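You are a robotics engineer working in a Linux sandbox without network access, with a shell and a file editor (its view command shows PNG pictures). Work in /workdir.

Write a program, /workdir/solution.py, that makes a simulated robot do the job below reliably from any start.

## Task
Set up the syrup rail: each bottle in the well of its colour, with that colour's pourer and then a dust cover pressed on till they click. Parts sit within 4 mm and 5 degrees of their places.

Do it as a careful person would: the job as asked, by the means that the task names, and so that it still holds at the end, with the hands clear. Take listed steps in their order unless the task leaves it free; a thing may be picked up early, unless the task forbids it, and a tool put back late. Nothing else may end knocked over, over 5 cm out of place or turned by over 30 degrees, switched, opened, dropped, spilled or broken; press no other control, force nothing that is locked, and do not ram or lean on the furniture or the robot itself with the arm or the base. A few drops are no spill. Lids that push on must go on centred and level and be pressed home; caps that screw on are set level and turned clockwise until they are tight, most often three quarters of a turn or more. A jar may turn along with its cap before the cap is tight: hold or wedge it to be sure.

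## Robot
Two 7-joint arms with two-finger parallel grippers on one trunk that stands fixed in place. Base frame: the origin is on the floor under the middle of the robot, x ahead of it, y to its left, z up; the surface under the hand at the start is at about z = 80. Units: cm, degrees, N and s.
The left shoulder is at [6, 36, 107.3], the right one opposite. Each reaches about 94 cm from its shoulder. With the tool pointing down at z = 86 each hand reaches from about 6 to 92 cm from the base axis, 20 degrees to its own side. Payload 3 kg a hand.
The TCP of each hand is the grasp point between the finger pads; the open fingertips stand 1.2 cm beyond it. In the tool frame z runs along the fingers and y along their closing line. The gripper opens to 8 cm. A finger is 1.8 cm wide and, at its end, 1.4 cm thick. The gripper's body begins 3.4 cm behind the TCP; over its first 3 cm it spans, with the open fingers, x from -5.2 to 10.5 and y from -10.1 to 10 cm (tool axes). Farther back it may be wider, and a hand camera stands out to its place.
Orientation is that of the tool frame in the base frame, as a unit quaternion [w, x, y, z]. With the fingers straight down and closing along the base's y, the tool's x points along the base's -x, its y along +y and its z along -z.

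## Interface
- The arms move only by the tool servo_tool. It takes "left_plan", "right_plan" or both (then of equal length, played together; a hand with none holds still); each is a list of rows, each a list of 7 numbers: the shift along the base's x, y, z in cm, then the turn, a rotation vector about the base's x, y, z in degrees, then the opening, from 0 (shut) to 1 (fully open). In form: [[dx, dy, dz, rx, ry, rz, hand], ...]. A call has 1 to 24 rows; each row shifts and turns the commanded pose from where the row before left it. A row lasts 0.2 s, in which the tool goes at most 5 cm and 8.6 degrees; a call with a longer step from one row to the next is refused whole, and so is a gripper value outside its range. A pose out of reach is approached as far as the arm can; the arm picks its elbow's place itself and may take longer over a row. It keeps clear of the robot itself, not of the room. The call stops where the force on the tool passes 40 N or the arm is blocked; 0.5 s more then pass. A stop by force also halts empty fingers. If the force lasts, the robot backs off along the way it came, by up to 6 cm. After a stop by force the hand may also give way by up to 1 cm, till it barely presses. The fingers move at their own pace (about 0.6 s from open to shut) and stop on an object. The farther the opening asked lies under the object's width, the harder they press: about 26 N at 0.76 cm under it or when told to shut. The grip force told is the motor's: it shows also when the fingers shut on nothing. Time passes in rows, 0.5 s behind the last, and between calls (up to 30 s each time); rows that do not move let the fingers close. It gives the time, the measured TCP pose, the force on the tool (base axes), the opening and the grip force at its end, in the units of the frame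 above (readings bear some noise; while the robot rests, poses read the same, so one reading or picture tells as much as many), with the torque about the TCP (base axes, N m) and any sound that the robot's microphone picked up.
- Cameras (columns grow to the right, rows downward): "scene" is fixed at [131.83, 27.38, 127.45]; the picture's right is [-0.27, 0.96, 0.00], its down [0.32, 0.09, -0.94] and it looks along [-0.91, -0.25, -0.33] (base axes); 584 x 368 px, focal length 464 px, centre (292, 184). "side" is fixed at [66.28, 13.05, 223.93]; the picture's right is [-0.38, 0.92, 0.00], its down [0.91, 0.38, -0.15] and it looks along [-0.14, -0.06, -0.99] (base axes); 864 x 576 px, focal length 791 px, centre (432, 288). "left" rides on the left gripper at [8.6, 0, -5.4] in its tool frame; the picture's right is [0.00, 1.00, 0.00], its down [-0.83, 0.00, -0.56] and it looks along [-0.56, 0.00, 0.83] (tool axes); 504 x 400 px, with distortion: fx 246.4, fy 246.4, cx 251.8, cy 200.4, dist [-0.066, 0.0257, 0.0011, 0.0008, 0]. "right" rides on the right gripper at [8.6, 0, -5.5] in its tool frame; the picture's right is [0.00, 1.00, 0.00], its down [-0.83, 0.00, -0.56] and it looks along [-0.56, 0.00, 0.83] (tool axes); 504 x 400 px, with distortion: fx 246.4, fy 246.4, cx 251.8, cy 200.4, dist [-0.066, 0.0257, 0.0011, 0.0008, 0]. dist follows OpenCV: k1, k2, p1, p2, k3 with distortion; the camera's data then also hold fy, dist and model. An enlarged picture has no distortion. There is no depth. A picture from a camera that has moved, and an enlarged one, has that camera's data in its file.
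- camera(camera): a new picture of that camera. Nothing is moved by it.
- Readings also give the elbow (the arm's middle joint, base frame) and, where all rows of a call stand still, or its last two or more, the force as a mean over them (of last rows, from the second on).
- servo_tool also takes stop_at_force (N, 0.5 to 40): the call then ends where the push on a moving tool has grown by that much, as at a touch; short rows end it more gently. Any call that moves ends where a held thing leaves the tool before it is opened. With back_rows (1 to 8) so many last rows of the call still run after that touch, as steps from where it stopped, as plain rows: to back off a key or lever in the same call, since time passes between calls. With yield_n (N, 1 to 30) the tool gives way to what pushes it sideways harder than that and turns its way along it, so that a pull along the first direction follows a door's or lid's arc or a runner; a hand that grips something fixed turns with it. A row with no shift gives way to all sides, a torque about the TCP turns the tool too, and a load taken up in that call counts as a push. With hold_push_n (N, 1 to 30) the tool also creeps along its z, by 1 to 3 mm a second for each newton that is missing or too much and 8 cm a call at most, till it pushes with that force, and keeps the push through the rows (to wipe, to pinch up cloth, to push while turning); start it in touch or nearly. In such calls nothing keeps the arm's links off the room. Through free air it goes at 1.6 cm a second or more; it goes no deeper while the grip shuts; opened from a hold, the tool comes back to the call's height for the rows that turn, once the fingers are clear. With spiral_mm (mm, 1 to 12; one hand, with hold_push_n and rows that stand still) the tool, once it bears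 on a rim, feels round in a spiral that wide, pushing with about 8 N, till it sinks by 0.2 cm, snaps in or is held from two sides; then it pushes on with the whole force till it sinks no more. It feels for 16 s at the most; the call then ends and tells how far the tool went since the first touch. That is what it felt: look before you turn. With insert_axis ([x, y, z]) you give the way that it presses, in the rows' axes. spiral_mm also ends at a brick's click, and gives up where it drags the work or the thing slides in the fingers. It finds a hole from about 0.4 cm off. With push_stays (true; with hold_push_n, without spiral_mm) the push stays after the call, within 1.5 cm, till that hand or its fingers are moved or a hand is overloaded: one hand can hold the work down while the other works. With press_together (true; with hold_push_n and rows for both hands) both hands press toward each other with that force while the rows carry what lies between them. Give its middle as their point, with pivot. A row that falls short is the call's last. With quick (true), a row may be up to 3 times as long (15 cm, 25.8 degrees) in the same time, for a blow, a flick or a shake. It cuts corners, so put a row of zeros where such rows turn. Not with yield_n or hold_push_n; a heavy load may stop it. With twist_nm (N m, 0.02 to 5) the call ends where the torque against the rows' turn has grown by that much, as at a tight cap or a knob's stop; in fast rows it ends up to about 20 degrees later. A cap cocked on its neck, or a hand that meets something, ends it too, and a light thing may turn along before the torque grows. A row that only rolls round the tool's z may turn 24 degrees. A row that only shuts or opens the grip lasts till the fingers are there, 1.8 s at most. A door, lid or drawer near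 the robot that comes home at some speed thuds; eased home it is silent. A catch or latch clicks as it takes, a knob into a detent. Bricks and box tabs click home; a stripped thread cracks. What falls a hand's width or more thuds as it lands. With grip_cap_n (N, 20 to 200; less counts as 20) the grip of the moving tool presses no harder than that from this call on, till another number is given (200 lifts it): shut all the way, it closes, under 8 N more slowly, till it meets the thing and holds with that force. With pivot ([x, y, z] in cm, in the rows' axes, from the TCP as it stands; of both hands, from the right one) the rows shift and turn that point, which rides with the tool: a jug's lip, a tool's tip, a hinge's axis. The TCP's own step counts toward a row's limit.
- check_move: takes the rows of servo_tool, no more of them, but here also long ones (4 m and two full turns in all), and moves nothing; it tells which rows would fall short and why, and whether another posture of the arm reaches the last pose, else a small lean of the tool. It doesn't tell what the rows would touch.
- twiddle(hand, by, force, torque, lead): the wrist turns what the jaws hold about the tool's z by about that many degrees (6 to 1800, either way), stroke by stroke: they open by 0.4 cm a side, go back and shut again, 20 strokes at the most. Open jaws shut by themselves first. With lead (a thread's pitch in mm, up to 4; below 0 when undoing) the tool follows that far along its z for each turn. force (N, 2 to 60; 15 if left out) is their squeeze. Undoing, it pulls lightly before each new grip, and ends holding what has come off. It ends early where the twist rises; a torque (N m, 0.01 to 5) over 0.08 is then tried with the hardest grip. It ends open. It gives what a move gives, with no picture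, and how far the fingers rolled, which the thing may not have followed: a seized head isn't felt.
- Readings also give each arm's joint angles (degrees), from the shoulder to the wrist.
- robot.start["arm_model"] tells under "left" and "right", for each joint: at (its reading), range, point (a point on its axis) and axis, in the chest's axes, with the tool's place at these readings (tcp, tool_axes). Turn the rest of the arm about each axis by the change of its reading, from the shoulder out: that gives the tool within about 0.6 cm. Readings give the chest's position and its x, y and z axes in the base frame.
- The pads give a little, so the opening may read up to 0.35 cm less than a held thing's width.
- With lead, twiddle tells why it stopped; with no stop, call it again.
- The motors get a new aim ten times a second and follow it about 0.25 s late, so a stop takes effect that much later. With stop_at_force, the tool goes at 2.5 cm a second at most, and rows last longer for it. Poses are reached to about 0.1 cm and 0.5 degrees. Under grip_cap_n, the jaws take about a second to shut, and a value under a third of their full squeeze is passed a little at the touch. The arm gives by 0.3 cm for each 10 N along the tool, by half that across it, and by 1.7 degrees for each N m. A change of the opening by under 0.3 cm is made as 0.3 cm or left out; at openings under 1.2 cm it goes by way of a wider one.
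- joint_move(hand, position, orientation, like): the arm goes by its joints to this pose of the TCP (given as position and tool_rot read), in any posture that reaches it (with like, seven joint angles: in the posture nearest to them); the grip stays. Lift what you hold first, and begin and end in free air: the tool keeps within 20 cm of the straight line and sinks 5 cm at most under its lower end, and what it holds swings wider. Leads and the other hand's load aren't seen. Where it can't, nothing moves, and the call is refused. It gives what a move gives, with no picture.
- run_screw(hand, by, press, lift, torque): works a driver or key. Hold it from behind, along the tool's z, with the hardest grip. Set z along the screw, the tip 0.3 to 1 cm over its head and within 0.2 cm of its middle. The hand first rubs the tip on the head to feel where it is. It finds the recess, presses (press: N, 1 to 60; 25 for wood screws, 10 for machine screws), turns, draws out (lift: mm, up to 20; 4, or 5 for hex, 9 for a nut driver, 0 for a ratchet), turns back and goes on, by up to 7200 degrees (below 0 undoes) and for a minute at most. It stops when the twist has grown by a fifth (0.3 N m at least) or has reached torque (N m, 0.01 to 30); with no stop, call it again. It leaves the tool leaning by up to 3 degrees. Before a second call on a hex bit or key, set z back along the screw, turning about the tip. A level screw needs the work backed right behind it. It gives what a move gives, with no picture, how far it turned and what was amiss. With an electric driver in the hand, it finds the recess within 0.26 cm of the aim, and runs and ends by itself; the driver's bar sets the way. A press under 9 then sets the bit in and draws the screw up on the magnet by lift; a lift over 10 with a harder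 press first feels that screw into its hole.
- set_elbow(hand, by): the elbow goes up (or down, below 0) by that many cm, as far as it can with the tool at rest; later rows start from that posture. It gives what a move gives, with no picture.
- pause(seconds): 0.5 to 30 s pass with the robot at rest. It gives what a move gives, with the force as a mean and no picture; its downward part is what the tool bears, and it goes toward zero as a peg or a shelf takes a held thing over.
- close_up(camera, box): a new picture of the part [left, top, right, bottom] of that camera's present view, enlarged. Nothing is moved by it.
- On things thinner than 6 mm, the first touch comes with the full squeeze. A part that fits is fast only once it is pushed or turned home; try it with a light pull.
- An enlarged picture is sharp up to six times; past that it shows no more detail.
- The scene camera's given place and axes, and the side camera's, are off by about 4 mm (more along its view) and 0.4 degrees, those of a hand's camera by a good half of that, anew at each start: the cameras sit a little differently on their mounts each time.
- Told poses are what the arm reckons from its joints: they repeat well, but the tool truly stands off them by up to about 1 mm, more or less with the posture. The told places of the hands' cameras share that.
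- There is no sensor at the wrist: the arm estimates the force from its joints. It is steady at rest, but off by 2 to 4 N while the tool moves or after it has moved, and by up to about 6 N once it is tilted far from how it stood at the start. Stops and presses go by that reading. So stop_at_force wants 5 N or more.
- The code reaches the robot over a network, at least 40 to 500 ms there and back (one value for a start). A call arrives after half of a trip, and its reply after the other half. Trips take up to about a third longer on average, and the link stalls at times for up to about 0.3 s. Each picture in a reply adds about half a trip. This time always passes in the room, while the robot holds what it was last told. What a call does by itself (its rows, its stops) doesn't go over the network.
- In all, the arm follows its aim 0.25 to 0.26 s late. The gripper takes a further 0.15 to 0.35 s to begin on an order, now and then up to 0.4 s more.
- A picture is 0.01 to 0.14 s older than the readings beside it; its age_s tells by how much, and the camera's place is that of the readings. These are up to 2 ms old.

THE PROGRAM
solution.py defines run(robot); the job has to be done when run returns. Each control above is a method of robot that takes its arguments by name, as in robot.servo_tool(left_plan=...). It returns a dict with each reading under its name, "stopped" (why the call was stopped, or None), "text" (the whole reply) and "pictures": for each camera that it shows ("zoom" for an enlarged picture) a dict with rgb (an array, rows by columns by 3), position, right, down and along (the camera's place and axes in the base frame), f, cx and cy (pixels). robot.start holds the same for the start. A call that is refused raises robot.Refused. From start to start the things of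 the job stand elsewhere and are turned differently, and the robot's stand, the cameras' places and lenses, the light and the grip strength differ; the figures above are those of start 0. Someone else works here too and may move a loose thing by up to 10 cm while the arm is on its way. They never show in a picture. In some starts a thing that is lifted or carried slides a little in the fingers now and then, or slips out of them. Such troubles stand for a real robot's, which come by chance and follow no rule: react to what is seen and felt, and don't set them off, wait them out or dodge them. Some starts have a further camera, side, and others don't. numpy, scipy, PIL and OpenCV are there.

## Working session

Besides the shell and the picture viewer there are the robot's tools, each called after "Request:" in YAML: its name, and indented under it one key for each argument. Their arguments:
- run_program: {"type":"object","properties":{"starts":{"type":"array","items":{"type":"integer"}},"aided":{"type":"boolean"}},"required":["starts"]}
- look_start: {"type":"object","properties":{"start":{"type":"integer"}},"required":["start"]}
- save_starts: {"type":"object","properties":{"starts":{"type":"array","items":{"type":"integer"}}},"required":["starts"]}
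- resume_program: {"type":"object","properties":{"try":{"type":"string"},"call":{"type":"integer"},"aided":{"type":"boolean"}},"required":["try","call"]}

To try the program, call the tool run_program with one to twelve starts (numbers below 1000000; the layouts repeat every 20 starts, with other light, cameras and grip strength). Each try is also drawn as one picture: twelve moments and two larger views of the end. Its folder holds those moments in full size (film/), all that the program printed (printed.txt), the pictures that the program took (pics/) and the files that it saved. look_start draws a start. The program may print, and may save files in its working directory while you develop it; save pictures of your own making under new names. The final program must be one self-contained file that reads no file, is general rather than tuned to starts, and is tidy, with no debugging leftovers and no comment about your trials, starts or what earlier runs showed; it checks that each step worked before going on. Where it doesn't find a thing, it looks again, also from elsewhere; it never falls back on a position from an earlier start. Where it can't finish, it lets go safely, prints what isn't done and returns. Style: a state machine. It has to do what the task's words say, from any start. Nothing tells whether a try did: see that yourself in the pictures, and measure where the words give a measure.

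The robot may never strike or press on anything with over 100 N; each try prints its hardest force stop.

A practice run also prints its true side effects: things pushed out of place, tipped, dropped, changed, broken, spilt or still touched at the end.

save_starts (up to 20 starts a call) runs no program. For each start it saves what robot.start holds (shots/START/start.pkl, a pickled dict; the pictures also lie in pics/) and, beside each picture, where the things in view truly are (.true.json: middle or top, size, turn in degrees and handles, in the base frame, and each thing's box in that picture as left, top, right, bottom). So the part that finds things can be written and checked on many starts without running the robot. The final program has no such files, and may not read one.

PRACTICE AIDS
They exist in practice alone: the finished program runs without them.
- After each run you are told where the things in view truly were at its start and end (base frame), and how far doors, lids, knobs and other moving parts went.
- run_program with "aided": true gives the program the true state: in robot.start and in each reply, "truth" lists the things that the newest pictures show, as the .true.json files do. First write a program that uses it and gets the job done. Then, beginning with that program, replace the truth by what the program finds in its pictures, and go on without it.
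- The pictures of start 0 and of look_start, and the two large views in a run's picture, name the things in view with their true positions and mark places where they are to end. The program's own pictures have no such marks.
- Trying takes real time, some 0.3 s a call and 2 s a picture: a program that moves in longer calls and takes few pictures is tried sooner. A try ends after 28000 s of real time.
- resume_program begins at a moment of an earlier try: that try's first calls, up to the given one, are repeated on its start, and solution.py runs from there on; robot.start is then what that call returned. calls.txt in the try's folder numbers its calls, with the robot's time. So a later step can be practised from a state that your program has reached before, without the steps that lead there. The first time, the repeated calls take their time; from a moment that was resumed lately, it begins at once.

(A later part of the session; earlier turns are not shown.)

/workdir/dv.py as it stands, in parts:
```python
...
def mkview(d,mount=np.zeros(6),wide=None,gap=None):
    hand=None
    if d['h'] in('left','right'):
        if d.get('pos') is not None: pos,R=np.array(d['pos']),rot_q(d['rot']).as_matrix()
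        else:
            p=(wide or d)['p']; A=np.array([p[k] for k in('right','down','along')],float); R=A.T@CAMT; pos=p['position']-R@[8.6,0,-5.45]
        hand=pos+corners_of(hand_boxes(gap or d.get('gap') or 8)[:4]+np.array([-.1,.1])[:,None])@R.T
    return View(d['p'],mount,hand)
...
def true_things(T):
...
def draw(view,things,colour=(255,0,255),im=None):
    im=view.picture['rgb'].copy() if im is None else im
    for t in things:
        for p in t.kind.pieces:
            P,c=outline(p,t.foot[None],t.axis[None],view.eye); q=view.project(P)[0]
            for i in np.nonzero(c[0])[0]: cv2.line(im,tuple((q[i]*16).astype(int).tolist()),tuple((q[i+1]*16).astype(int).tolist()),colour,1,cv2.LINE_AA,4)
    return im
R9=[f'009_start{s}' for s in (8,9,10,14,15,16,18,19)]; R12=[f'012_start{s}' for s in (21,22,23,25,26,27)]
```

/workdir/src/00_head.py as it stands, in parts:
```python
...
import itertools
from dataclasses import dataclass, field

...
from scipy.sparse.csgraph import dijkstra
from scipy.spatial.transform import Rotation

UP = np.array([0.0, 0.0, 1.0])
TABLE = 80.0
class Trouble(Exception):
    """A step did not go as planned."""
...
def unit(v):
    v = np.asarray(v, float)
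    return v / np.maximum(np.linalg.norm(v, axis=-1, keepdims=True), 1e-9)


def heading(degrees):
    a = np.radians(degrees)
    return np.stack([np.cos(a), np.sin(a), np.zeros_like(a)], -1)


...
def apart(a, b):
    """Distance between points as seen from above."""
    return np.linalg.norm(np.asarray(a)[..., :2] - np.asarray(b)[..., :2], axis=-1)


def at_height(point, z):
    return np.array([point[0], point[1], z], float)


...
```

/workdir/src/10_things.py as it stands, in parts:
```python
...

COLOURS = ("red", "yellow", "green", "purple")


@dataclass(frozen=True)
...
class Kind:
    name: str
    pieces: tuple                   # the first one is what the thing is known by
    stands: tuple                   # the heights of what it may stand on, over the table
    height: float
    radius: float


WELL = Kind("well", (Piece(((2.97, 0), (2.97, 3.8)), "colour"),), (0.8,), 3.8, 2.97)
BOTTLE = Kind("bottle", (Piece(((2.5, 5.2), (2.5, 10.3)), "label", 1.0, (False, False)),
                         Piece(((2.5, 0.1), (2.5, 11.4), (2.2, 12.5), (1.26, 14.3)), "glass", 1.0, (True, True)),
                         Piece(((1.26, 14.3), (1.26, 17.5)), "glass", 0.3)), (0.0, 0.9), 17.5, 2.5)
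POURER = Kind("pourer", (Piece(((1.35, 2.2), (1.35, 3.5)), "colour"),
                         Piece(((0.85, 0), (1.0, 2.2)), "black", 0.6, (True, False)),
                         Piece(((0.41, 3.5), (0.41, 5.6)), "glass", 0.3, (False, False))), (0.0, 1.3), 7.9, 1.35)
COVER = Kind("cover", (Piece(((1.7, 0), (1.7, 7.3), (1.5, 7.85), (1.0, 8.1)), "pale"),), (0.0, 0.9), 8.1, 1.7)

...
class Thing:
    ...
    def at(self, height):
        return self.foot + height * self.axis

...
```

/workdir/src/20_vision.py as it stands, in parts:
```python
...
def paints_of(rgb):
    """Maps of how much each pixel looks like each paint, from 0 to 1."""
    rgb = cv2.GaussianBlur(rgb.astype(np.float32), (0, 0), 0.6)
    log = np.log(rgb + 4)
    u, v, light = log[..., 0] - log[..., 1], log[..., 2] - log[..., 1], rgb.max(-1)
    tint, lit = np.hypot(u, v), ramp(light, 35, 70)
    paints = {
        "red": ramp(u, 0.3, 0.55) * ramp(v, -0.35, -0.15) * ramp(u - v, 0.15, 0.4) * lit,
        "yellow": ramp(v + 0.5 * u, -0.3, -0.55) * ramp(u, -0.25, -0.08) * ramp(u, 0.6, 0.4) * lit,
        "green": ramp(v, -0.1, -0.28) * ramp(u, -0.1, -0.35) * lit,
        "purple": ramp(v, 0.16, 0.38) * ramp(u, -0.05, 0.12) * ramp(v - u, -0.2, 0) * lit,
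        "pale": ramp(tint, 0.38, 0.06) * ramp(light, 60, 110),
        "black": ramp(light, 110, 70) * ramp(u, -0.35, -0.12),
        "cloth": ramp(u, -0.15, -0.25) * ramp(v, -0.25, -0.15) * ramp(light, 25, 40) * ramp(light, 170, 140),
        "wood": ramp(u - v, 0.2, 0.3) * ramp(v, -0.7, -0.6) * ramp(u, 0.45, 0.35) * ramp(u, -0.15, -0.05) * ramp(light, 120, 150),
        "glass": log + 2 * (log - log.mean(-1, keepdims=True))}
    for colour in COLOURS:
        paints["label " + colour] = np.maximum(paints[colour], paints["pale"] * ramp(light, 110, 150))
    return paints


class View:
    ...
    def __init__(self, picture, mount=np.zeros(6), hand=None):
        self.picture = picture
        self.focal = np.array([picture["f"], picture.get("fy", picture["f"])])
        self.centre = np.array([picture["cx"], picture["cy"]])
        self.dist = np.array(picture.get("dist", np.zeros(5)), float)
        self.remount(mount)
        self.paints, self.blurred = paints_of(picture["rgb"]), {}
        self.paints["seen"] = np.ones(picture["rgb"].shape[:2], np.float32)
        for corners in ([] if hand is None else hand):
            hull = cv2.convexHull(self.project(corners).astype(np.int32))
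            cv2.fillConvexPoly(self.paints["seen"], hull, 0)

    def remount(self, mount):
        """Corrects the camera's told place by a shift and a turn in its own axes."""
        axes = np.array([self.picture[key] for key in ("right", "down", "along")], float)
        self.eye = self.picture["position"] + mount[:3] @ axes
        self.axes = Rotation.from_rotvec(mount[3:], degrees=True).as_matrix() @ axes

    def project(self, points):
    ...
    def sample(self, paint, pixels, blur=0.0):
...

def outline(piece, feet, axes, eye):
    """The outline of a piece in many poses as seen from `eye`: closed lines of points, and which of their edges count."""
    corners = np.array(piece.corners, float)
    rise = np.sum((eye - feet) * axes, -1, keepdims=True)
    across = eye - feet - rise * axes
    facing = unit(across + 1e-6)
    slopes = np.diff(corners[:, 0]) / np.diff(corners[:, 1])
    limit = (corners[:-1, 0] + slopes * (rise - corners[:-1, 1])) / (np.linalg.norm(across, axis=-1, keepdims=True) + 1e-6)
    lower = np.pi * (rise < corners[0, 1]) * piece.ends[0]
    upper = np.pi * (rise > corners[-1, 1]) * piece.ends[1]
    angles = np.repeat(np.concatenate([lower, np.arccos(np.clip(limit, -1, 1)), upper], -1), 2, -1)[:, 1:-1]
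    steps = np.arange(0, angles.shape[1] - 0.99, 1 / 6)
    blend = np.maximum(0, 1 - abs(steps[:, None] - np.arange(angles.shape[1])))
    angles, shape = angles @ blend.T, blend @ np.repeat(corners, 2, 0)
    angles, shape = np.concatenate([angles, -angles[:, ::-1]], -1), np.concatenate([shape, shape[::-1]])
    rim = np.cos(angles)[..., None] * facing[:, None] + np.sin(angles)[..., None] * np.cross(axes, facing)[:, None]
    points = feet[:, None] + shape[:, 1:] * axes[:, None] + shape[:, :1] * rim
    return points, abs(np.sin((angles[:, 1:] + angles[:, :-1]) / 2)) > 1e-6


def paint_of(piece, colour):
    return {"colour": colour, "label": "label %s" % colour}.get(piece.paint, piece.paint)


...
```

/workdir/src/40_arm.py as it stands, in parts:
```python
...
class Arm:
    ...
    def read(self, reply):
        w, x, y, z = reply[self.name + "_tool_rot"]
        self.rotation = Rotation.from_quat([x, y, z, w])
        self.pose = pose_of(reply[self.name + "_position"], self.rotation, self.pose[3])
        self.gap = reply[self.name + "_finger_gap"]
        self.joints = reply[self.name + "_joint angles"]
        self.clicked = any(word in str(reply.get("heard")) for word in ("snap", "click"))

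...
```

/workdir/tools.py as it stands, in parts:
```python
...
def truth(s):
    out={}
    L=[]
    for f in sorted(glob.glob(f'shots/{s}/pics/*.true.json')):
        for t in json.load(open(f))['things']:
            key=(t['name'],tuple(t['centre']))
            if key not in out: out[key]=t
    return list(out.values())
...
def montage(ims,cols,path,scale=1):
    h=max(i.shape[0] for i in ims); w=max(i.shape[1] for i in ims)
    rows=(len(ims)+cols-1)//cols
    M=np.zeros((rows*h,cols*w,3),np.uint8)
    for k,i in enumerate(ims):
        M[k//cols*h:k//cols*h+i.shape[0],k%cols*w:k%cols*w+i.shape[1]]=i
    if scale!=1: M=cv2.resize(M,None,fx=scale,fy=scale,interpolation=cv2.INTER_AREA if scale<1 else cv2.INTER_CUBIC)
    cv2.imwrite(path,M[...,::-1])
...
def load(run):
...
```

View /workdir/v/b1.png

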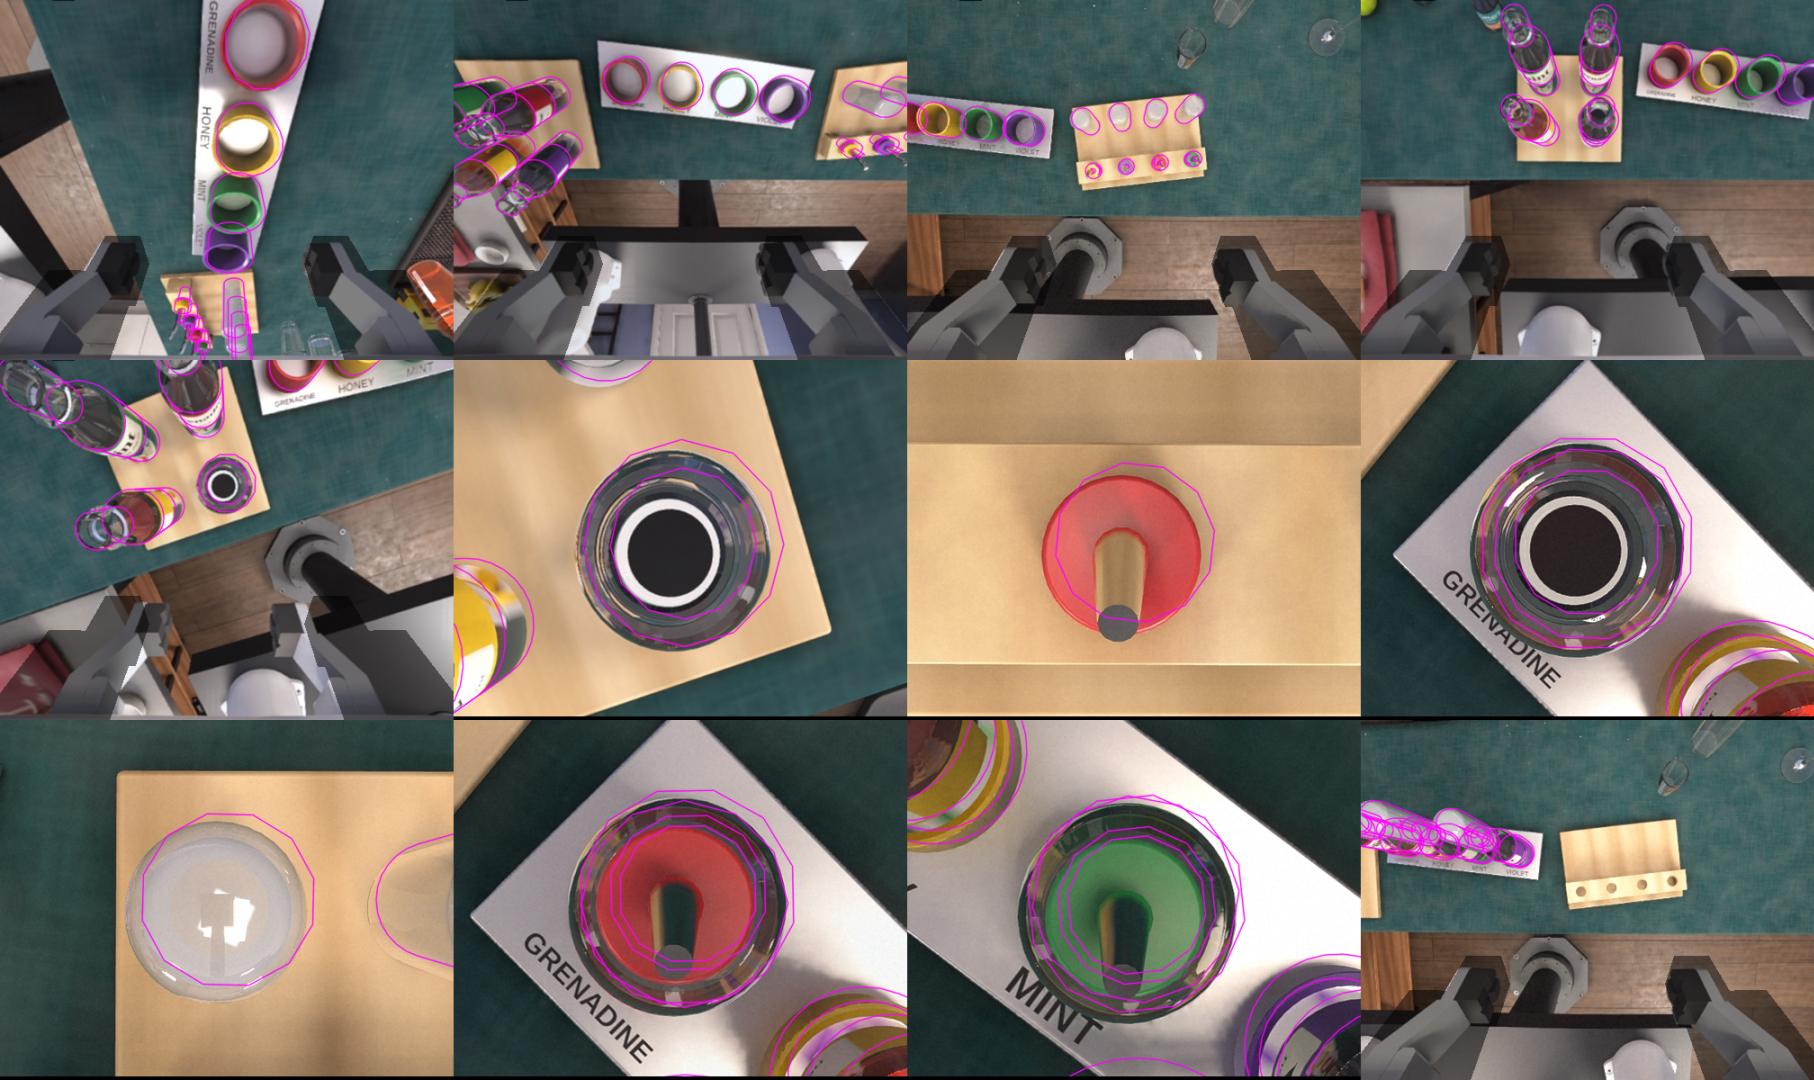

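```bash
cd /workdir && python - <<'EOF'
import re
s=open('src/20_vision.py').read()
a=s.index('def outline('); 
s=s[:a]+'''def outline(piece, feet, axes, eye, steps):
    """The outline of a piece in many poses as seen from `eye`: closed lines of points, and which of them count."""
    corners = np.array(piece.corners, float)
    rise = np.sum((eye - feet) * axes, -1, keepdims=True)
    across = eye - feet - rise * axes
    facing = unit(across + 1e-6)
    slopes = np.diff(corners[:, 0]) / np.diff(corners[:, 1])
    limit = (corners[:-1, 0] + slopes * (rise - corners[:-1, 1])) / (np.linalg.norm(across, axis=-1, keepdims=True) + 1e-6)
    lower = np.pi * (rise < corners[0, 1]) * piece.ends[0]
    upper = np.pi * (rise > corners[-1, 1]) * piece.ends[1]
    angles = np.repeat(np.concatenate([lower, np.arccos(np.clip(limit, -1, 1)), upper], -1), 2, -1)[:, 1:-1]
    knots = np.arange(angles.shape[1])
    blend = np.maximum(0, 1 - abs(np.linspace(0, knots[-1], steps * knots[-1] + 1)[:, None] - knots))
    angles, shape = angles @ blend.T, blend @ np.repeat(corners, 2, 0)
    angles, shape = np.concatenate([angles, -angles[:, ::-1]], -1), np.concatenate([shape, shape[::-1]])
    rim = np.cos(angles)[..., None] * facing[:, None] + np.sin(angles)[..., None] * np.cross(axes, facing)[:, None]
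    points = feet[:, None] + shape[:, 1:] * axes[:, None] + shape[:, :1] * rim
    return points, abs(np.sin(angles[:, 1:-1])) > 1e-4


def match(kind, colour, feet, axes, views, slack, steps=12):
    """How well each pose's outline lies on edges in the views, within `slack` cm: from about 0 to 1."""
    total, weights = np.zeros(len(feet)), np.zeros(len(feet))
    for view, piece in itertools.product(views, kind.pieces):
        points, counts = outline(piece, feet, axes, view.eye, steps)
        pixels = view.project(points)
        edges, pixels = (pixels[:, 2:] - pixels[:, :-2]) / 2, pixels[:, 1:-1]
        scale = view.scale(feet.mean(0) + axes.mean(0) * piece.corners[-1][1])
        reach = max(slack * scale, 1.0)
        inward = reach * unit(edges[..., ::-1] * [1, -1])
        inside, outside = (view.sample(piece.paint.format(colour), pixels + sign * inward, reach / 2) for sign in (1, -1))
        if piece.paint == "glass":
            contrast = np.tanh(np.linalg.norm(inside - outside, axis=-1) / 1.2)
        else:
            contrast = np.tanh(1.6 * (inside - outside))
        seen = np.minimum(view.sample("seen", pixels + inward), view.sample("seen", pixels - inward))
        lengths = piece.weight * counts * np.linalg.norm(edges, axis=-1)
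        lengths /= np.maximum(lengths.sum(1, keepdims=True) / piece.weight, 2 * piece.corners[0][0] * scale)
        total += np.sum(lengths * seen * contrast, 1)
        weights += np.sum(lengths * (0.9 * seen + 0.1), 1)
    return total / np.maximum(weights, 1e-6)


def climb(score, spread, slacks, count):
    """Searches round zero, ever more finely, for the parameters with the best `score(parameters, slack)`."""
    random = np.random.default_rng(0)
    best, spread = np.zeros(len(spread)), np.array(spread, float)
    for slack in slacks:
        tries = best + spread * random.standard_normal((count, len(spread)))
        tries[0] = best
        good = tries[np.argsort(-score(tries, slack))[:count // 7]]
        best, spread = good.mean(0), 0.35 * spread + 0.65 * np.sqrt(good.var(0) + (good.mean(0) - best) ** 2)
    return best, score(best[None], slacks[-1])[0]


def refine(thing, views, spread=(0.5, 0.5, 0), turn=(0, 0, 0), slack=0.1):
    """The pose near the thing's that fits the views best; `spread` (cm) and `turn` (degrees) say how far to seek."""
    pivot = thing.kind.mark

    def poses(steps):
        axes = Rotation.from_rotvec(steps[:, 3:], degrees=True).apply(thing.axis)
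        return thing.at(pivot) + steps[:, :3] - pivot * axes, axes

    def score(steps, now):
        return match(thing.kind, thing.colour, *poses(steps), views, now)

    freedom = np.count_nonzero([*spread, *turn])
    slacks = np.r_[np.geomspace(max(0.7 * max(spread), slack), slack, 2 + 2 * freedom), [slack] * (1 + freedom)]
    best, value = climb(score, [*spread, *turn], slacks, 14 * (1 + freedom))
    feet, axes = poses(best[None])
    return replace(thing, foot=feet[0], axis=axes[0], score=value)


def share(paint, points, radius, views):
    """How much of the paint shows round each point, on average over the views that see it."""
    total, count = 0.0, 0.01
    for view in views:
        pixels = view.project(points)
        seen = view.sample("seen", pixels)
        total = total + seen * view.sample(paint, pixels, 0.7 * radius * view.scale(points.mean(0)))
        count = count + seen
    return total / count


def search(kind, colour, views, centre, reach, lying=False, most=6):
    """The poses within `reach` of `centre` in which the views may show such a thing, the likeliest first."""
    step = 0.4 * kind.radius
    grid = np.mgrid[-reach:reach:step, -reach:reach:step].reshape(2, -1).T
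    grid = centre[:2] + grid[np.hypot(*grid.T) <= reach]
    rise = kind.radius if lying else kind.mark
    marks = np.concatenate([np.column_stack([grid, np.full(len(grid), TABLE + stand + rise)]) for stand in kind.stands])
    shares = share(kind.paint.format(colour), marks, kind.radius, views)
    marks = marks[np.argsort(-shares)[:min(np.count_nonzero(shares > 0.04), 3000)]]
    if not len(marks):
        return []
    ways = heading(np.arange(0.0, 360, 20)) if lying else [UP]
    axes = np.repeat(ways, len(marks), 0)
    feet = np.tile(marks, (len(ways), 1)) - kind.mark * axes
    scores = np.concatenate([match(kind, colour, feet[i:i + 1000], axes[i:i + 1000], views, step, 3)
                             for i in range(0, len(feet), 1000)])
    found, marks = [], feet + kind.mark * axes
    while len(found) < most and scores.max() > 0.05:
        best = np.argmax(scores)
        scores[(apart(marks, marks[best]) < 1.5 * kind.radius) & (axes @ axes[best] > 0)] = 0
        found.append(refine(Thing(kind, colour, feet[best], axes[best]), views, (step, step, 0), (0, 0, 10 * lying), 0.2))
    return sorted(found, key=lambda thing: -thing.score)
'''
s=s.replace('''paints["label " + colour]''','''paints[colour + " label"]''')
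open('src/20_vision.py','w').write(s)
s=open('src/10_things.py').read()
s=s.replace('"colour"','"{}"').replace('"label"','"{} label"')
s=s.replace('''    height: float
    radius: float
''','''    height: float
    radius: float
    paint: str = "{}"               # what catches the eye first; {} stands for the thing's colour

    @property
    def mark(self):
        """The height of the middle of its first piece."""
        return (self.pieces[0].corners[0][1] + self.pieces[0].corners[-1][1]) / 2
''').replace('(0.0, 0.9), 8.1, 1.7)','(0.0, 0.9), 8.1, 1.7, "pale")')
open('src/10_things.py','w').write(s)
s=open('src/00_head.py').read().replace('dataclass, field','dataclass, field, replace'); open('src/00_head.py','w').write(s)
s=open('dv.py').read().replace('t.axis[None],view.eye);','t.axis[None],view.eye,8);').replace('np.nonzero(c[0])[0]:','np.nonzero(c[0])[0]+1:'); open('dv.py','w').write(s)
EOF
cat > t2.py <<'EOF'
from dv import *
for run in R9[:3]:
    D=load(run); T=true_things(truth(int(run.split('start')[1])))
    V=[mkview(d) for d in D if d['tag'] in('cal','survey')]
    print(run,len(V))
    for kind in (WELL,BOTTLE,POURER,COVER):
        for col in (COLOURS if kind is not COVER else [None]):
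            t0=time.time(); F=search(kind,col,V,np.array([65.,0]),55,most=4 if col else 7)
            out=[]
            for f in F:
                n=min([t for t in T if t.kind is kind],key=lambda t:apart(t.foot,f.foot)); e=apart(n.foot,f.foot)
                out.append('%.2f:'%f.score+('%s %.2f'%((n.colour or 'c')[0],e) if e<1.5 else 'X(%d,%d)'%tuple(f.foot[:2])))
            print(' ',kind.name,col,out,'%.1fs'%(time.time()-t0))
EOF
python t2.py
```

```text
009_start8 13
  well red ['0.48:r 0.27', '0.20:X(98,-1)', '0.20:X(98,-1)', '0.13:X(61,31)'] 0.8s
  well yellow ['0.42:y 0.36', '0.14:X(94,-25)', '0.08:X(49,-19)', '0.05:X(46,40)'] 0.8s
  well green ['0.46:g 0.35', '0.06:X(54,-39)', '0.04:X(54,1)', '0.03:X(60,39)'] 0.7s
  well purple ['0.52:p 0.32', '0.52:p 0.32', '0.15:X(96,39)', '0.10:X(50,31)'] 0.8s
  bottle red ['0.34:r 0.28', '0.26:X(92,0)', '0.24:X(89,0)', '0.24:X(58,12)'] 4.0s
  bottle yellow ['0.33:y 0.38', '0.24:X(61,8)', '0.22:X(57,12)', '0.20:X(58,11)'] 2.4s
  bottle green ['0.27:g 0.55', '0.22:X(60,0)', '0.21:X(57,3)', '0.19:X(56,-2)'] 2.0s
  bottle purple ['0.35:p 0.41', '0.35:p 0.42', '0.25:y 0.52', '0.21:X(56,-3)'] 2.7s
  pourer red ['0.25:r 0.40', '0.17:X(62,19)', '0.17:X(63,14)', '0.16:X(61,18)'] 2.0s
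  pourer yellow ['0.35:y 0.21', '0.15:X(62,8)', '0.15:X(61,10)', '0.14:X(59,5)'] 1.8s
  pourer green ['0.20:g 0.24', '0.14:X(58,2)', '0.14:X(60,-2)', '0.14:X(61,1)'] 1.5s
  pourer purple ['0.28:p 0.41', '0.16:X(60,-7)', '0.16:X(58,-11)', '0.14:X(59,-9)'] 1.8s
  cover None ['0.38:c 0.25', '0.29:c 0.36', '0.28:c 0.24', '0.28:c 0.24', '0.23:c 0.20', '0.19:c 0.20', '0.13:X(82,-44)'] 1.9s
009_start9 13
  well red ['0.42:r 0.28', '0.20:X(97,-1)', '0.20:X(97,-1)', '0.12:X(60,34)'] 0.7s
  well yellow ['0.38:y 0.28', '0.26:X(94,-25)', '0.26:X(94,-25)', '0.07:X(56,-19)'] 0.7s
  well green ['0.41:g 0.07', '0.07:X(52,-40)', '0.06:X(59,43)', '0.03:X(64,4)'] 0.6s
  well purple ['0.51:p 0.04', '0.51:p 0.04', '0.16:X(98,40)', '0.11:X(50,34)'] 0.7s
  bottle red ['0.37:r 0.39', '0.28:X(89,0)', '0.26:X(92,0)', '0.24:X(58,16)'] 3.5s
  bottle yellow ['0.35:y 0.41', '0.25:X(61,12)', '0.23:X(58,16)', '0.22:X(58,9)'] 2.3s
  bottle green ['0.33:g 0.55', '0.21:X(59,5)', '0.21:X(57,8)', '0.18:X(56,2)'] 1.9s
  bottle purple ['0.41:p 0.24', '0.25:y 0.52', '0.20:X(56,0)', '0.19:X(58,-1)'] 2.2s
  pourer red ['0.26:r 0.28', '0.18:X(63,23)', '0.18:X(65,19)', '0.18:X(65,19)'] 1.8s
  pourer yellow ['0.31:y 0.25', '0.19:X(91,-25)', '0.15:X(64,13)', '0.14:X(63,10)'] 1.7s
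  pourer green ['0.23:g 0.29', '0.14:X(62,4)', '0.14:X(60,2)', '0.12:X(61,1)'] 1.4s
  pourer purple ['0.27:p 0.29', '0.16:X(60,-4)', '0.16:X(56,-1)', '0.16:X(59,-5)'] 1.7s
  cover None ['0.35:c 0.17', '0.25:c 0.26', '0.22:c 0.16', '0.20:c 0.35', '0.20:c 0.35', '0.17:c 0.24', '0.12:X(63,-32)'] 1.8s
009_start10 13
  well red ['0.74:r 0.06', '0.24:X(94,0)', '0.22:X(98,-1)', '0.22:X(98,-1)'] 0.7s
  well yellow ['0.64:y 0.07', '0.16:X(94,-24)', '0.07:X(51,-21)', '0.06:X(50,43)'] 0.7s
  well green ['0.68:g 0.06', '0.06:X(53,-38)', '0.05:X(62,39)', '0.04:X(64,0)'] 0.6s
  well purple ['0.69:p 0.10', '0.17:X(95,39)', '0.08:X(50,32)', '0.06:X(51,-27)'] 0.7s
  bottle red ['0.38:r 0.05', '0.31:X(91,0)', '0.28:X(92,0)', '0.23:X(58,13)'] 3.6s
  bottle yellow ['0.33:y 0.10', '0.22:X(57,13)', '0.21:X(58,10)', '0.20:X(51,-16)'] 2.3s
  bottle green ['0.33:g 0.03', '0.24:X(59,1)', '0.22:X(56,5)', '0.18:X(55,-2)'] 1.9s
  bottle purple ['0.41:p 0.19', '0.34:p 0.11', '0.24:X(57,-6)', '0.21:X(56,-2)'] 2.1s
  pourer red ['0.30:r 0.02', '0.18:X(62,19)', '0.18:X(62,19)', '0.15:X(63,18)'] 1.7s
  pourer yellow ['0.39:y 0.37', '0.17:X(61,8)', '0.16:X(62,10)', '0.15:X(61,10)'] 1.5s
  pourer green ['0.14:X(61,1)', '0.13:X(57,2)', '0.13:X(60,-1)', '0.13:X(60,-1)'] 1.3s
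  pourer purple ['0.33:p 0.09', '0.17:X(58,-10)', '0.16:X(56,-5)', '0.14:X(49,30)'] 1.6s
  cover None ['0.46:c 0.18', '0.46:c 0.19', '0.25:c 0.25', '0.25:c 0.09', '0.22:c 0.24', '0.19:c 0.55', '0.15:X(81,-46)'] 1.7s
```

```bash
cd /workdir && cat >> src/20_vision.py <<'EOF'


def calibrate(views, wells):
    """The error of a hand camera's mount, from its views of the wells from many sides.  Corrects views and wells."""
    mount = np.zeros(6)
    for spread in (0.4, 0.1):
        sightings = []
        for view, (index, well) in itertools.product(views, enumerate(wells)):
            rim = well.at(WELL.height) + WELL.radius * heading(np.arange(0.0, 360, 45))
            if view.sample("seen", view.project(rim)).min() > 0.99:
                fit = refine(well, [view], (spread, spread, 0), slack=0.06)
                if fit.score > 0.5:
                    sightings.append((view, index, view.project(fit.at(WELL.mark)), view.scale(fit.foot)))
        if len(sightings) < 2 * len(views):
            raise Trouble("too few clear views of the wells")

        def misfits(values):
            for view in views:
                view.remount(values[:6])
            marks = [at_height(place, wells[0].at(WELL.mark)[2]) for place in values[6:].reshape(-1, 2)]
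            errors = [(view.project(marks[index]) - pixel) / scale / 0.05 for view, index, pixel, scale in sightings]
            return np.concatenate([*errors, values[:6] / 0.25])

        values = optimize.least_squares(misfits, np.concatenate([mount, *(well.foot[:2] for well in wells)]), loss="soft_l1").x
        misfits(values)
        mount = values[:6]
        for well, place in zip(wells, values[6:].reshape(-1, 2)):
            well.foot[:2] = place
    return mount
EOF
cat > t3.py <<'EOF'
from dv import *
import pickle
np.set_printoptions(precision=2,suppress=True,linewidth=200)
M={}
for run in R9:
    D=load(run); T=true_things(D[2]['truth']); 
    for h in('left','right'):
        V=[mkview(d) for d in D if d['tag']=='cal' and d['h']==h]
        W=[search(WELL,c,V,np.array([65.,0]),40,most=2)[0] for c in COLOURS]
        try: m=calibrate(V,W)
        except Trouble as e: print(run,h,e); continue
        M[run,h]=m
        print(run,h,m,'wells err',np.array([w.foot[:2]-t.foot[:2] for w,t in zip(W,[t for t in T if t.kind is WELL])]).ravel())
pickle.dump(M,open('v/mounts.pkl','wb'))
EOF
python t3.py
```

```text
009_start8 left [ 0.35 -0.01 -0.2  -0.23  0.    0.04] wells err [ 35.82 -16.99   0.02   0.05  -0.06  -0.02  -0.19  -0.17]
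009_start8 right [ 0.22 -0.24  0.07  0.15 -0.05  0.01] wells err [ 0.11  0.14  0.03  0.04 -0.07 -0.01 -0.18 -0.11]
009_start9 left [ 0.19  0.    0.03  0.17 -0.29 -0.11] wells err [ 34.65 -22.01  -0.04  -0.01   0.01  -0.13   0.    -0.25]
009_start9 right [ 0.21 -0.19 -0.19  0.13 -0.17 -0.07] wells err [-0.17  0.04 -0.1  -0.07 -0.05 -0.09 -0.03 -0.18]
009_start10 left [-0.01  0.09 -0.46 -0.1   0.11  0.07] wells err [-87.25 -89.25   0.07   0.02  -0.02  -0.02  -0.15  -0.15]
009_start10 right [-0.06 -0.03 -0.22  0.17 -0.15 -0.1 ] wells err [ 0.13  0.08  0.11 -0.03  0.04 -0.04 -0.03 -0.11]
009_start14 left too few clear views of the wells
009_start14 right [-0.04 -0.13  0.01 -0.05 -0.15 -0.09] wells err [ 0.09  0.36  0.06  0.17  0.01  0.06 -0.05 -0.07]
009_start15 left [ 0.06  0.05 -0.06  0.07 -0.22 -0.12] wells err [-753.46 -337.68    0.09   -0.01    0.08   -0.14    0.08   -0.23]
009_start15 right [-0.24  0.04 -0.1   0.15 -0.13 -0.13] wells err [ 0.09  0.13  0.09  0.    0.07 -0.03  0.03 -0.09]
009_start16 left too few clear views of the wells
009_start16 right [-0.2   0.04  0.   -0.07 -0.11 -0.11] wells err [ 0.01  0.15  0.03  0.02  0.01 -0.07  0.02 -0.2 ]
009_start18 left [ 0.01  0.18 -0.31  0.22 -0.09 -0.05] wells err [-0.18  0.21 -0.04  0.11  0.05  0.09  0.09 -0.01]
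009_start18 right [ 0.06 -0.05  0.14  0.05 -0.12 -0.06] wells err [-0.32  0.14 -0.18 -0.   -0.08 -0.02  0.   -0.11]
009_start19 left too few clear views of the wells
009_start19 right [-0.12  0.01  0.03  0.03 -0.09 -0.08] wells err [ 0.    0.19  0.03  0.06  0.02  0.02  0.02 -0.07]
```

```bash
cd /workdir && sed -i 's/self.centre = np.array(\[picture\["cx"\], picture\["cy"\]\])/self.centre = np.array([picture["cx"], picture["cy"]]) - 0.5/' src/20_vision.py && cat > t4.py <<'EOF'
from dv import *
np.set_printoptions(precision=3,suppress=True,linewidth=200)
for run in R9[:4]:
    D=load(run)
    for i,d in enumerate(D):
        if d['key']=='zoom' and d['tag'] in('bottle','mouth'):
            g=d['p']['rgb'].max(-1); m=(cv2.GaussianBlur(g,(0,0),1)<75).astype(np.uint8)
            n,lab,st,c=cv2.connectedComponentsWithStats(m)
            best=None
            for k in range(1,n):
                x,y,w,h,a=st[k]
                if a>1500 and abs(w-h)<8 and abs(a/(w*h)-.785)<.03: best=k
            if best is None: print('none',d['tag']); continue
            pol=cv2.warpPolar(d['p']['rgb'].min(-1).astype(np.float32),(400,90),tuple(c[best]),200,cv2.INTER_LINEAR); pr=np.median(pol,0)
            r0=np.sqrt(st[best][4]/np.pi); j=int(2*r0); top=pr[j:j+30].max(); k=j+np.argmax(pr[j:j+30]); 
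            a=k; 
            while pr[a]>(top+pr[j-20])/2: a-=1
            b=k
            while pr[b]>(top+pr[k+30])/2 and b<399: b+=1
            b_=min([t for t in true_things(d['truth']) if t.kind is BOTTLE],key=lambda t:apart(t.foot,d['p']['position']))
            H=d['p']['position'][2]-b_.foot[2]-17.5
            print(d['tag'],'H %.2f'%H,'r_in %.3f r_out %.3f'%((a+.5)/2/d['p']['f']*H,(b-.5)/2/d['p']['f']*H),int(pr[j-20]),int(top),end=' | ')
    print()
D=load(R9[0]); ims=[]
for i,c in((13,(85,300,45)),(13,(70,45,45)),(12,(170,25,30)),(12,(170,125,30))):
    x,y,r=c; ims.append(cv2.resize(D[i]['p']['rgb'][max(0,y-r):y+r,x-r:x+r],(400,400),interpolation=cv2.INTER_CUBIC))
ims[0]=cv2.resize(D[13]['p']['rgb'][140:230,70:160],(400,400),interpolation=cv2.INTER_CUBIC)
montage(ims,4,'v/b2.png')
EOF
python t4.py
```

```text
bottle H 13.63 r_in 0.772 r_out 0.957 36 233 | bottle H 13.71 r_in 0.776 r_out 0.953 37 133 | none bottle
bottle H 13.61 r_in 0.769 r_out 0.962 34 157 | mouth H 17.23 r_in 0.786 r_out 0.933 34 191 | none mouth
mouth H 17.04 r_in 0.784 r_out 0.929 27 167 | none mouth

bottle H 13.68 r_in 0.799 r_out 0.887 37 73 | bottle H 13.72 r_in 0.794 r_out 0.955 33 68 | none bottle
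bottle H 13.66 r_in 0.797 r_out 0.885 33 61 | none mouth
none mouth
none mouth
none mouth

bottle H 13.56 r_in 0.759 r_out 0.927 23 133 | bottle H 13.64 r_in 0.764 r_out 0.933 29 191 | none bottle
bottle H 13.73 r_in 0.760 r_out 0.929 28 196 | mouth H 17.11 r_in 0.772 r_out 0.918 29 186 | none mouth
mouth H 17.21 r_in 0.775 r_out 0.913 24 169 | none mouth

none bottle
none bottle
none bottle
none bottle
mouth H 17.14 r_in 0.812 r_out 0.935 22 77 | none mouth
none mouth
none mouth
```

```bash
cd /workdir && cat > t4.py <<'EOF'
from dv import *
ims=[]
for run in (R9[0],R9[1],R9[3],R9[6]):
    D=load(run)
    Z=[d for d in D if d['key']=='zoom' and d['tag']=='bottle']+[d for d in D if d['key']=='zoom' and d['tag']=='mouth']
    ims+=[d['p']['rgb'][60:340,110:390] for d in Z]
montage(ims,8,'v/b2.png',0.8)
EOF
python t4.py
```

```text
(no output)
```

View /workdir/v/b2.png

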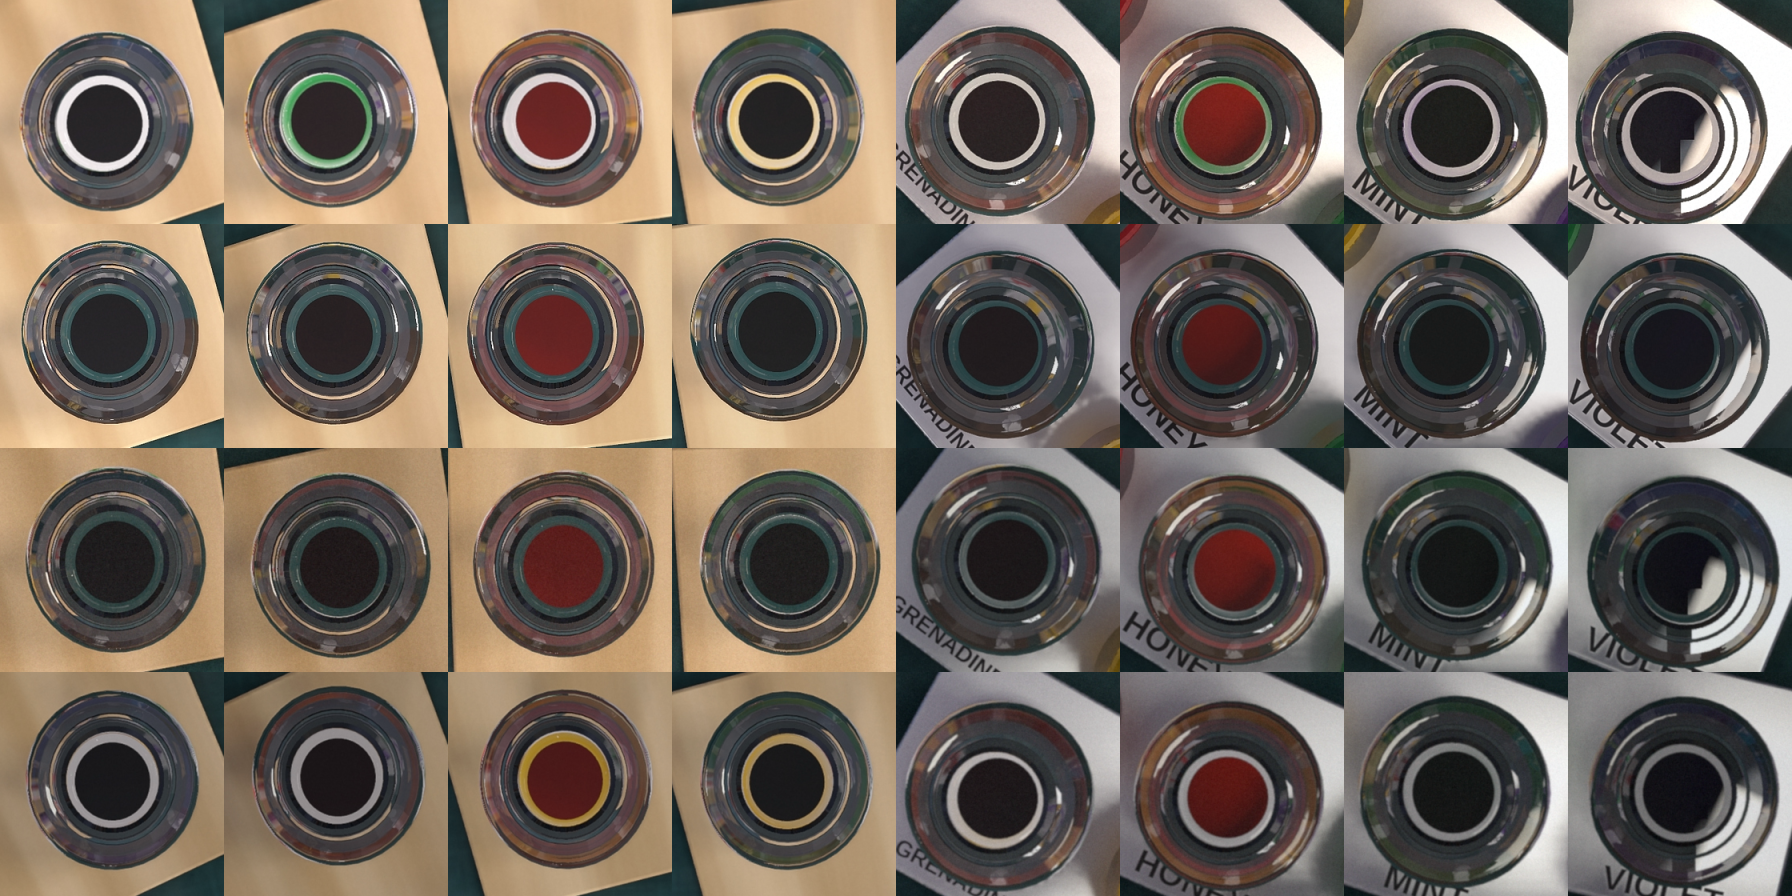

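```bash
cd /workdir && python - <<'EOF'
s=open('src/20_vision.py').read()
s=s.replace('''def calibrate(''','''def find_wells(views, centre):
    """The four wells: the likeliest choice of one of each colour that stands in an even row."""
    best = []
    for wells in itertools.product(*(search(WELL, colour, views, centre, 50, most=3) for colour in COLOURS)):
        feet = np.array([well.foot for well in wells])
        even = np.allclose(np.sort(pdist(feet)), WELL_PITCH * np.array([1, 1, 1, 2, 2, 3]), atol=1.5)
        if even and sum(well.score for well in wells) > sum(well.score for well in best):
            best = list(wells)
    if not best:
        raise Trouble("the rail is not to be seen")
    return best


def calibrate(''')
open('src/20_vision.py','w').write(s)
s=open('src/00_head.py').read().replace('from scipy.spatial.transform','from scipy.spatial.distance import pdist\nfrom scipy.spatial.transform'); open('src/00_head.py','w').write(s)
s=open('src/10_things.py').read().replace('''"purple")
''','''"purple")
WELL_PITCH = 8.0
''',1); open('src/10_things.py','w').write(s)
EOF
cat > t3.py <<'EOF'
from dv import *
import pickle
np.set_printoptions(precision=2,suppress=True,linewidth=200)
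M={}; E={}
for run in R9:
    D=load(run); T=true_things(truth(int(run.split('start')[1])))
    for h in('left','right'):
        V=[mkview(d) for d in D if d['tag']=='cal' and d['h']==h]
        try: W=find_wells(V,np.array([65.,0])); m=calibrate(V,W)
        except Trouble as e: print(run,h,e); continue
        M[run,h]=m
        print(run,h,m,'wells err',np.array([w.foot[:2]-t.foot[:2] for w,t in zip(W,[t for t in T if t.kind is WELL])]).ravel())
pickle.dump(M,open('v/mounts.pkl','wb'))
EOF
python t3.py
cat > t5.py <<'EOF'
from dv import *
import pickle
np.set_printoptions(precision=2,suppress=True,linewidth=200)
M=pickle.load(open('v/mounts.pkl','rb')); E={}
K={'bottle':BOTTLE,'mouth':BOTTLE,'pourer':POURER,'collar':POURER,'cover':COVER}
for run in R9:
    D=load(run); S=''
    for i,d in enumerate(D):
        if d['key']=='zoom' and d['tag'] in K and (run,d['h']) in M:
            v=mkview(d,M[run,d['h']],wide=D[i-1]); 
            t=min([t for t in true_things(d['truth']) if t.kind is K[d['tag']]],key=lambda t:apart(t.foot,v.eye))
            f=refine(replace(t,foot=t.foot+[.3,-.3,0]),[v],(.4,.4,0),slack=.04)
            e=f.foot[:2]-t.foot[:2]; E.setdefault(d['tag'],[]).append([*e,f.score]); S+=' %s%d,%d'%(d['tag'][0],*np.round(e*100))
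    print(run[4:],S)
for k,e in E.items(): e=np.array(e); print(k,len(e),'mean',e.mean(0),'sd',e.std(0),'max',abs(e).max(0),'min score',e[:,2].min())
EOF
python t5.py
```

```text
009_start8 left the rail is not to be seen
009_start8 right [ 0.2  -0.26  0.03  0.09  0.    0.04] wells err [ 0.11  0.17  0.04  0.06 -0.06 -0.01 -0.18 -0.13]
009_start9 left the rail is not to be seen
009_start9 right [ 0.2  -0.21 -0.29  0.1  -0.1  -0.03] wells err [-0.17  0.08 -0.08 -0.03 -0.04 -0.09 -0.03 -0.21]
009_start10 left [-0.05  0.09 -0.4  -0.24  0.13  0.07] wells err [ 0.11  0.16  0.06  0.02 -0.02 -0.01 -0.14 -0.13]
009_start10 right [-0.07 -0.06 -0.23  0.11 -0.08 -0.07] wells err [ 0.12  0.1   0.1  -0.01  0.04 -0.04 -0.03 -0.12]
009_start14 left the rail is not to be seen
009_start14 right [-0.06 -0.14 -0.01 -0.12 -0.09 -0.06] wells err [ 0.09  0.37  0.06  0.18  0.01  0.06 -0.04 -0.07]
009_start15 left [ 0.04  0.05 -0.06 -0.04 -0.16 -0.1 ] wells err [ 0.03  0.15  0.09  0.    0.09 -0.14  0.1  -0.24]
009_start15 right [-0.26  0.03 -0.11  0.07 -0.07 -0.09] wells err [ 0.08  0.14  0.09  0.01  0.07 -0.02  0.04 -0.09]
009_start16 left [ 0.06 -0.04 -0.52 -0.05 -0.01  0.02] wells err [ 0.07  0.19  0.1   0.04  0.08 -0.12  0.06 -0.24]
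009_start16 right [-0.21  0.03 -0.01 -0.16 -0.04 -0.06] wells err [ 0.    0.16  0.02  0.03  0.02 -0.07  0.03 -0.21]
009_start18 left the rail is not to be seen
009_start18 right [ 0.04 -0.08  0.08  0.03 -0.07 -0.04] wells err [-0.32  0.17 -0.22 -0.01 -0.08 -0.02  0.03 -0.1 ]
009_start19 left the rail is not to be seen
009_start19 right [-0.13 -0.    0.03 -0.05 -0.02 -0.03] wells err [-0.01  0.19  0.02  0.07  0.02  0.02  0.03 -0.08]
start8  p1,2 m1,4 p5,5 m-5,12 p4,-2 m0,-6 p-4,1 m-1,5 c-1,8 c0,1 c7,7 c-6,4 c7,-1 c0,-1 c4,2 c0,2
start9  p-1,-10 m0,-11 p-3,-4 m-7,-6 p1,-2 m1,-9 p-1,-5 m-2,-13 c-1,-6 c-9,-3 c0,0 c-7,-6 c0,-7 c-8,-2 c1,-12 c2,-4
start10  b-2,-2 b1,-4 b1,5 b1,5 p1,-4 m8,-5 p14,-3 m1,-7 p9,-1 m12,1 p7,1 m4,-9 c13,-2
start14  p8,2 m-9,13 p0,-2 m-5,17 p3,-3 m5,7 p5,6 m-1,3 c5,6 c-1,8 c11,1 c2,3 c4,-5 c-7,7 c11,-3 c-5,8
start15  b6,2 b13,-6 b12,-1 b7,-7 p16,7 m-103,6 c14,4 c-10,12 c14,2 c-10,12
start16  b6,-5 b5,-3 b15,-3 b14,-1 p3,-2 m-3,3 p3,2 m-3,1 p0,-7 m0,1 p2,-2 m-5,-6 c7,-3 c-4,-2 c5,-8 c-3,-4 c3,1
start18  p-13,-5 m-14,-9 p-10,-4 m-13,-1 p-12,-4 m-7,-9 p-10,-3 m-8,-11 c-6,1 c-8,-13 c-9,-1 c-11,-10 c-10,-1 c-6,-3 c-10,-4 c-15,-1
start19  p5,15 m12,5 p8,8 m14,10 p11,14 m12,12 p14,12 m11,14 c8,15 c17,8 c13,14 c7,9 c17,7 c5,12 c14,5 c11,6
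pourer 29 mean [0.02 0.   0.85] sd [0.07 0.06 0.03] max [0.16 0.15 0.91] min score 0.7943641131567591
mouth 29 mean [-0.04  0.    0.59] sd [0.2  0.09 0.11] max [1.03 0.17 0.74] min score 0.16864902527629916
cover 26 mean [0.05 0.01 0.55] sd [0.08 0.06 0.05] max [0.17 0.15 0.62] min score 0.4540112723368071
collar 24 mean [-0.03  0.02  0.82] sd [0.07 0.07 0.25] max [0.17 0.13 0.92] min score 0.0
bottle 12 mean [ 0.06 -0.02  0.6 ] sd [0.06 0.04 0.07] max [0.15 0.07 0.72] min score 0.5283245038313987
```

```bash
cd /workdir && cat > t4.py <<'EOF'
from dv import *
np.set_printoptions(precision=2,suppress=True,linewidth=200)
ims=[]
for run in (R9[0],R9[3]):
    D=load(run); V=[mkview(d) for d in D if d['tag']=='cal' and d['h']=='left']
    for c in COLOURS:
        F=search(WELL,c,V,np.array([65.,0]),50,most=3); print(c,[(f.foot[:2],round(f.score,2)) for f in F])
    W=[t for t in true_things(truth(int(run.split('start')[1]))) if t.kind is WELL]; print([w.foot for w in W])
    print([v.eye for v in V])
    ims+=[draw(v,W) for v in V]
montage(ims,5,'v/b2.png',0.7)
EOF
python t4.py; grep -n "cal" e6.py | head
```

```text
red [(array([61.49, 15.72]), np.float64(0.47)), (array([98.46, -1.62]), np.float64(0.35)), (array([98.46, -1.62]), np.float64(0.35))]
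yellow [(array([ 95.12, -25.57]), np.float64(0.23)), (array([48.17, 42.74]), np.float64(0.17)), (array([ 50.4 , -24.48]), np.float64(0.09))]
green [(array([59.59,  0.19]), np.float64(0.42)), (array([60.26, 42.33]), np.float64(0.2)), (array([ 53.76, -49.3 ]), np.float64(0.16))]
purple [(array([58.68, -7.83]), np.float64(0.54)), (array([45.19, 35.17]), np.float64(0.15)), (array([49.14, 30.98]), np.float64(0.11))]
[array([61.55, 15.86, 80.8 ]), array([60.72,  7.95, 80.8 ]), array([59.88,  0.05, 80.8 ]), array([59.05, -7.86, 80.8 ])]
[array([ 50.18,   8.12, 117.47]), array([ 50.15,   8.18, 102.42]), array([ 58.76,  16.56, 102.49]), array([ 67.32,   8.18, 102.43]), array([ 67.28,   8.18, 117.44])]
red [(array([63.06, 15.77]), np.float64(0.61)), (array([99.03, -1.28]), np.float64(0.33)), (array([59.37, 31.14]), np.float64(0.16))]
yellow [(array([ 95.86, -25.86]), np.float64(0.32)), (array([47.58, 42.33]), np.float64(0.2)), (array([ 48.08, -22.1 ]), np.float64(0.09))]
green [(array([63.37, -0.61]), np.float64(0.5)), (array([ 53.89, -52.2 ]), np.float64(0.19)), (array([58.79, 43.36]), np.float64(0.14))]
purple [(array([63.44, -8.82]), np.float64(0.57)), (array([44.12, 38.12]), np.float64(0.18)), (array([ 48.2 , -33.74]), np.float64(0.08))]
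[array([62.99, 15.52, 80.8 ]), array([63.13,  7.57, 80.8 ]), array([63.27, -0.37, 80.8 ]), array([63.41, -8.32, 80.8 ])]
[array([ 52.46,   7.62, 117.44]), array([ 52.55,   7.54, 102.47]), array([ 61.08,  16.07, 102.52]), array([ 69.73,   7.54, 102.32]), array([ 69.65,   7.58, 117.4 ])]
39:        r.go(h,[c[0],c[1],112],yawed(0),hold=1); shot(r,h,'cal')
40:        r.go(h,[c[0],c[1],97],yawed(0),hold=1); shot(r,h,'cal')
41:        r.go(h,[c[0],c[1],97],yawed(s*90),hold=1); shot(r,h,'cal')
42:        r.go(h,[c[0],c[1],97],att(0,0),hold=1); shot(r,h,'cal')
43:        r.go(h,[c[0],c[1],112],att(0,0),hold=1); shot(r,h,'cal')
```

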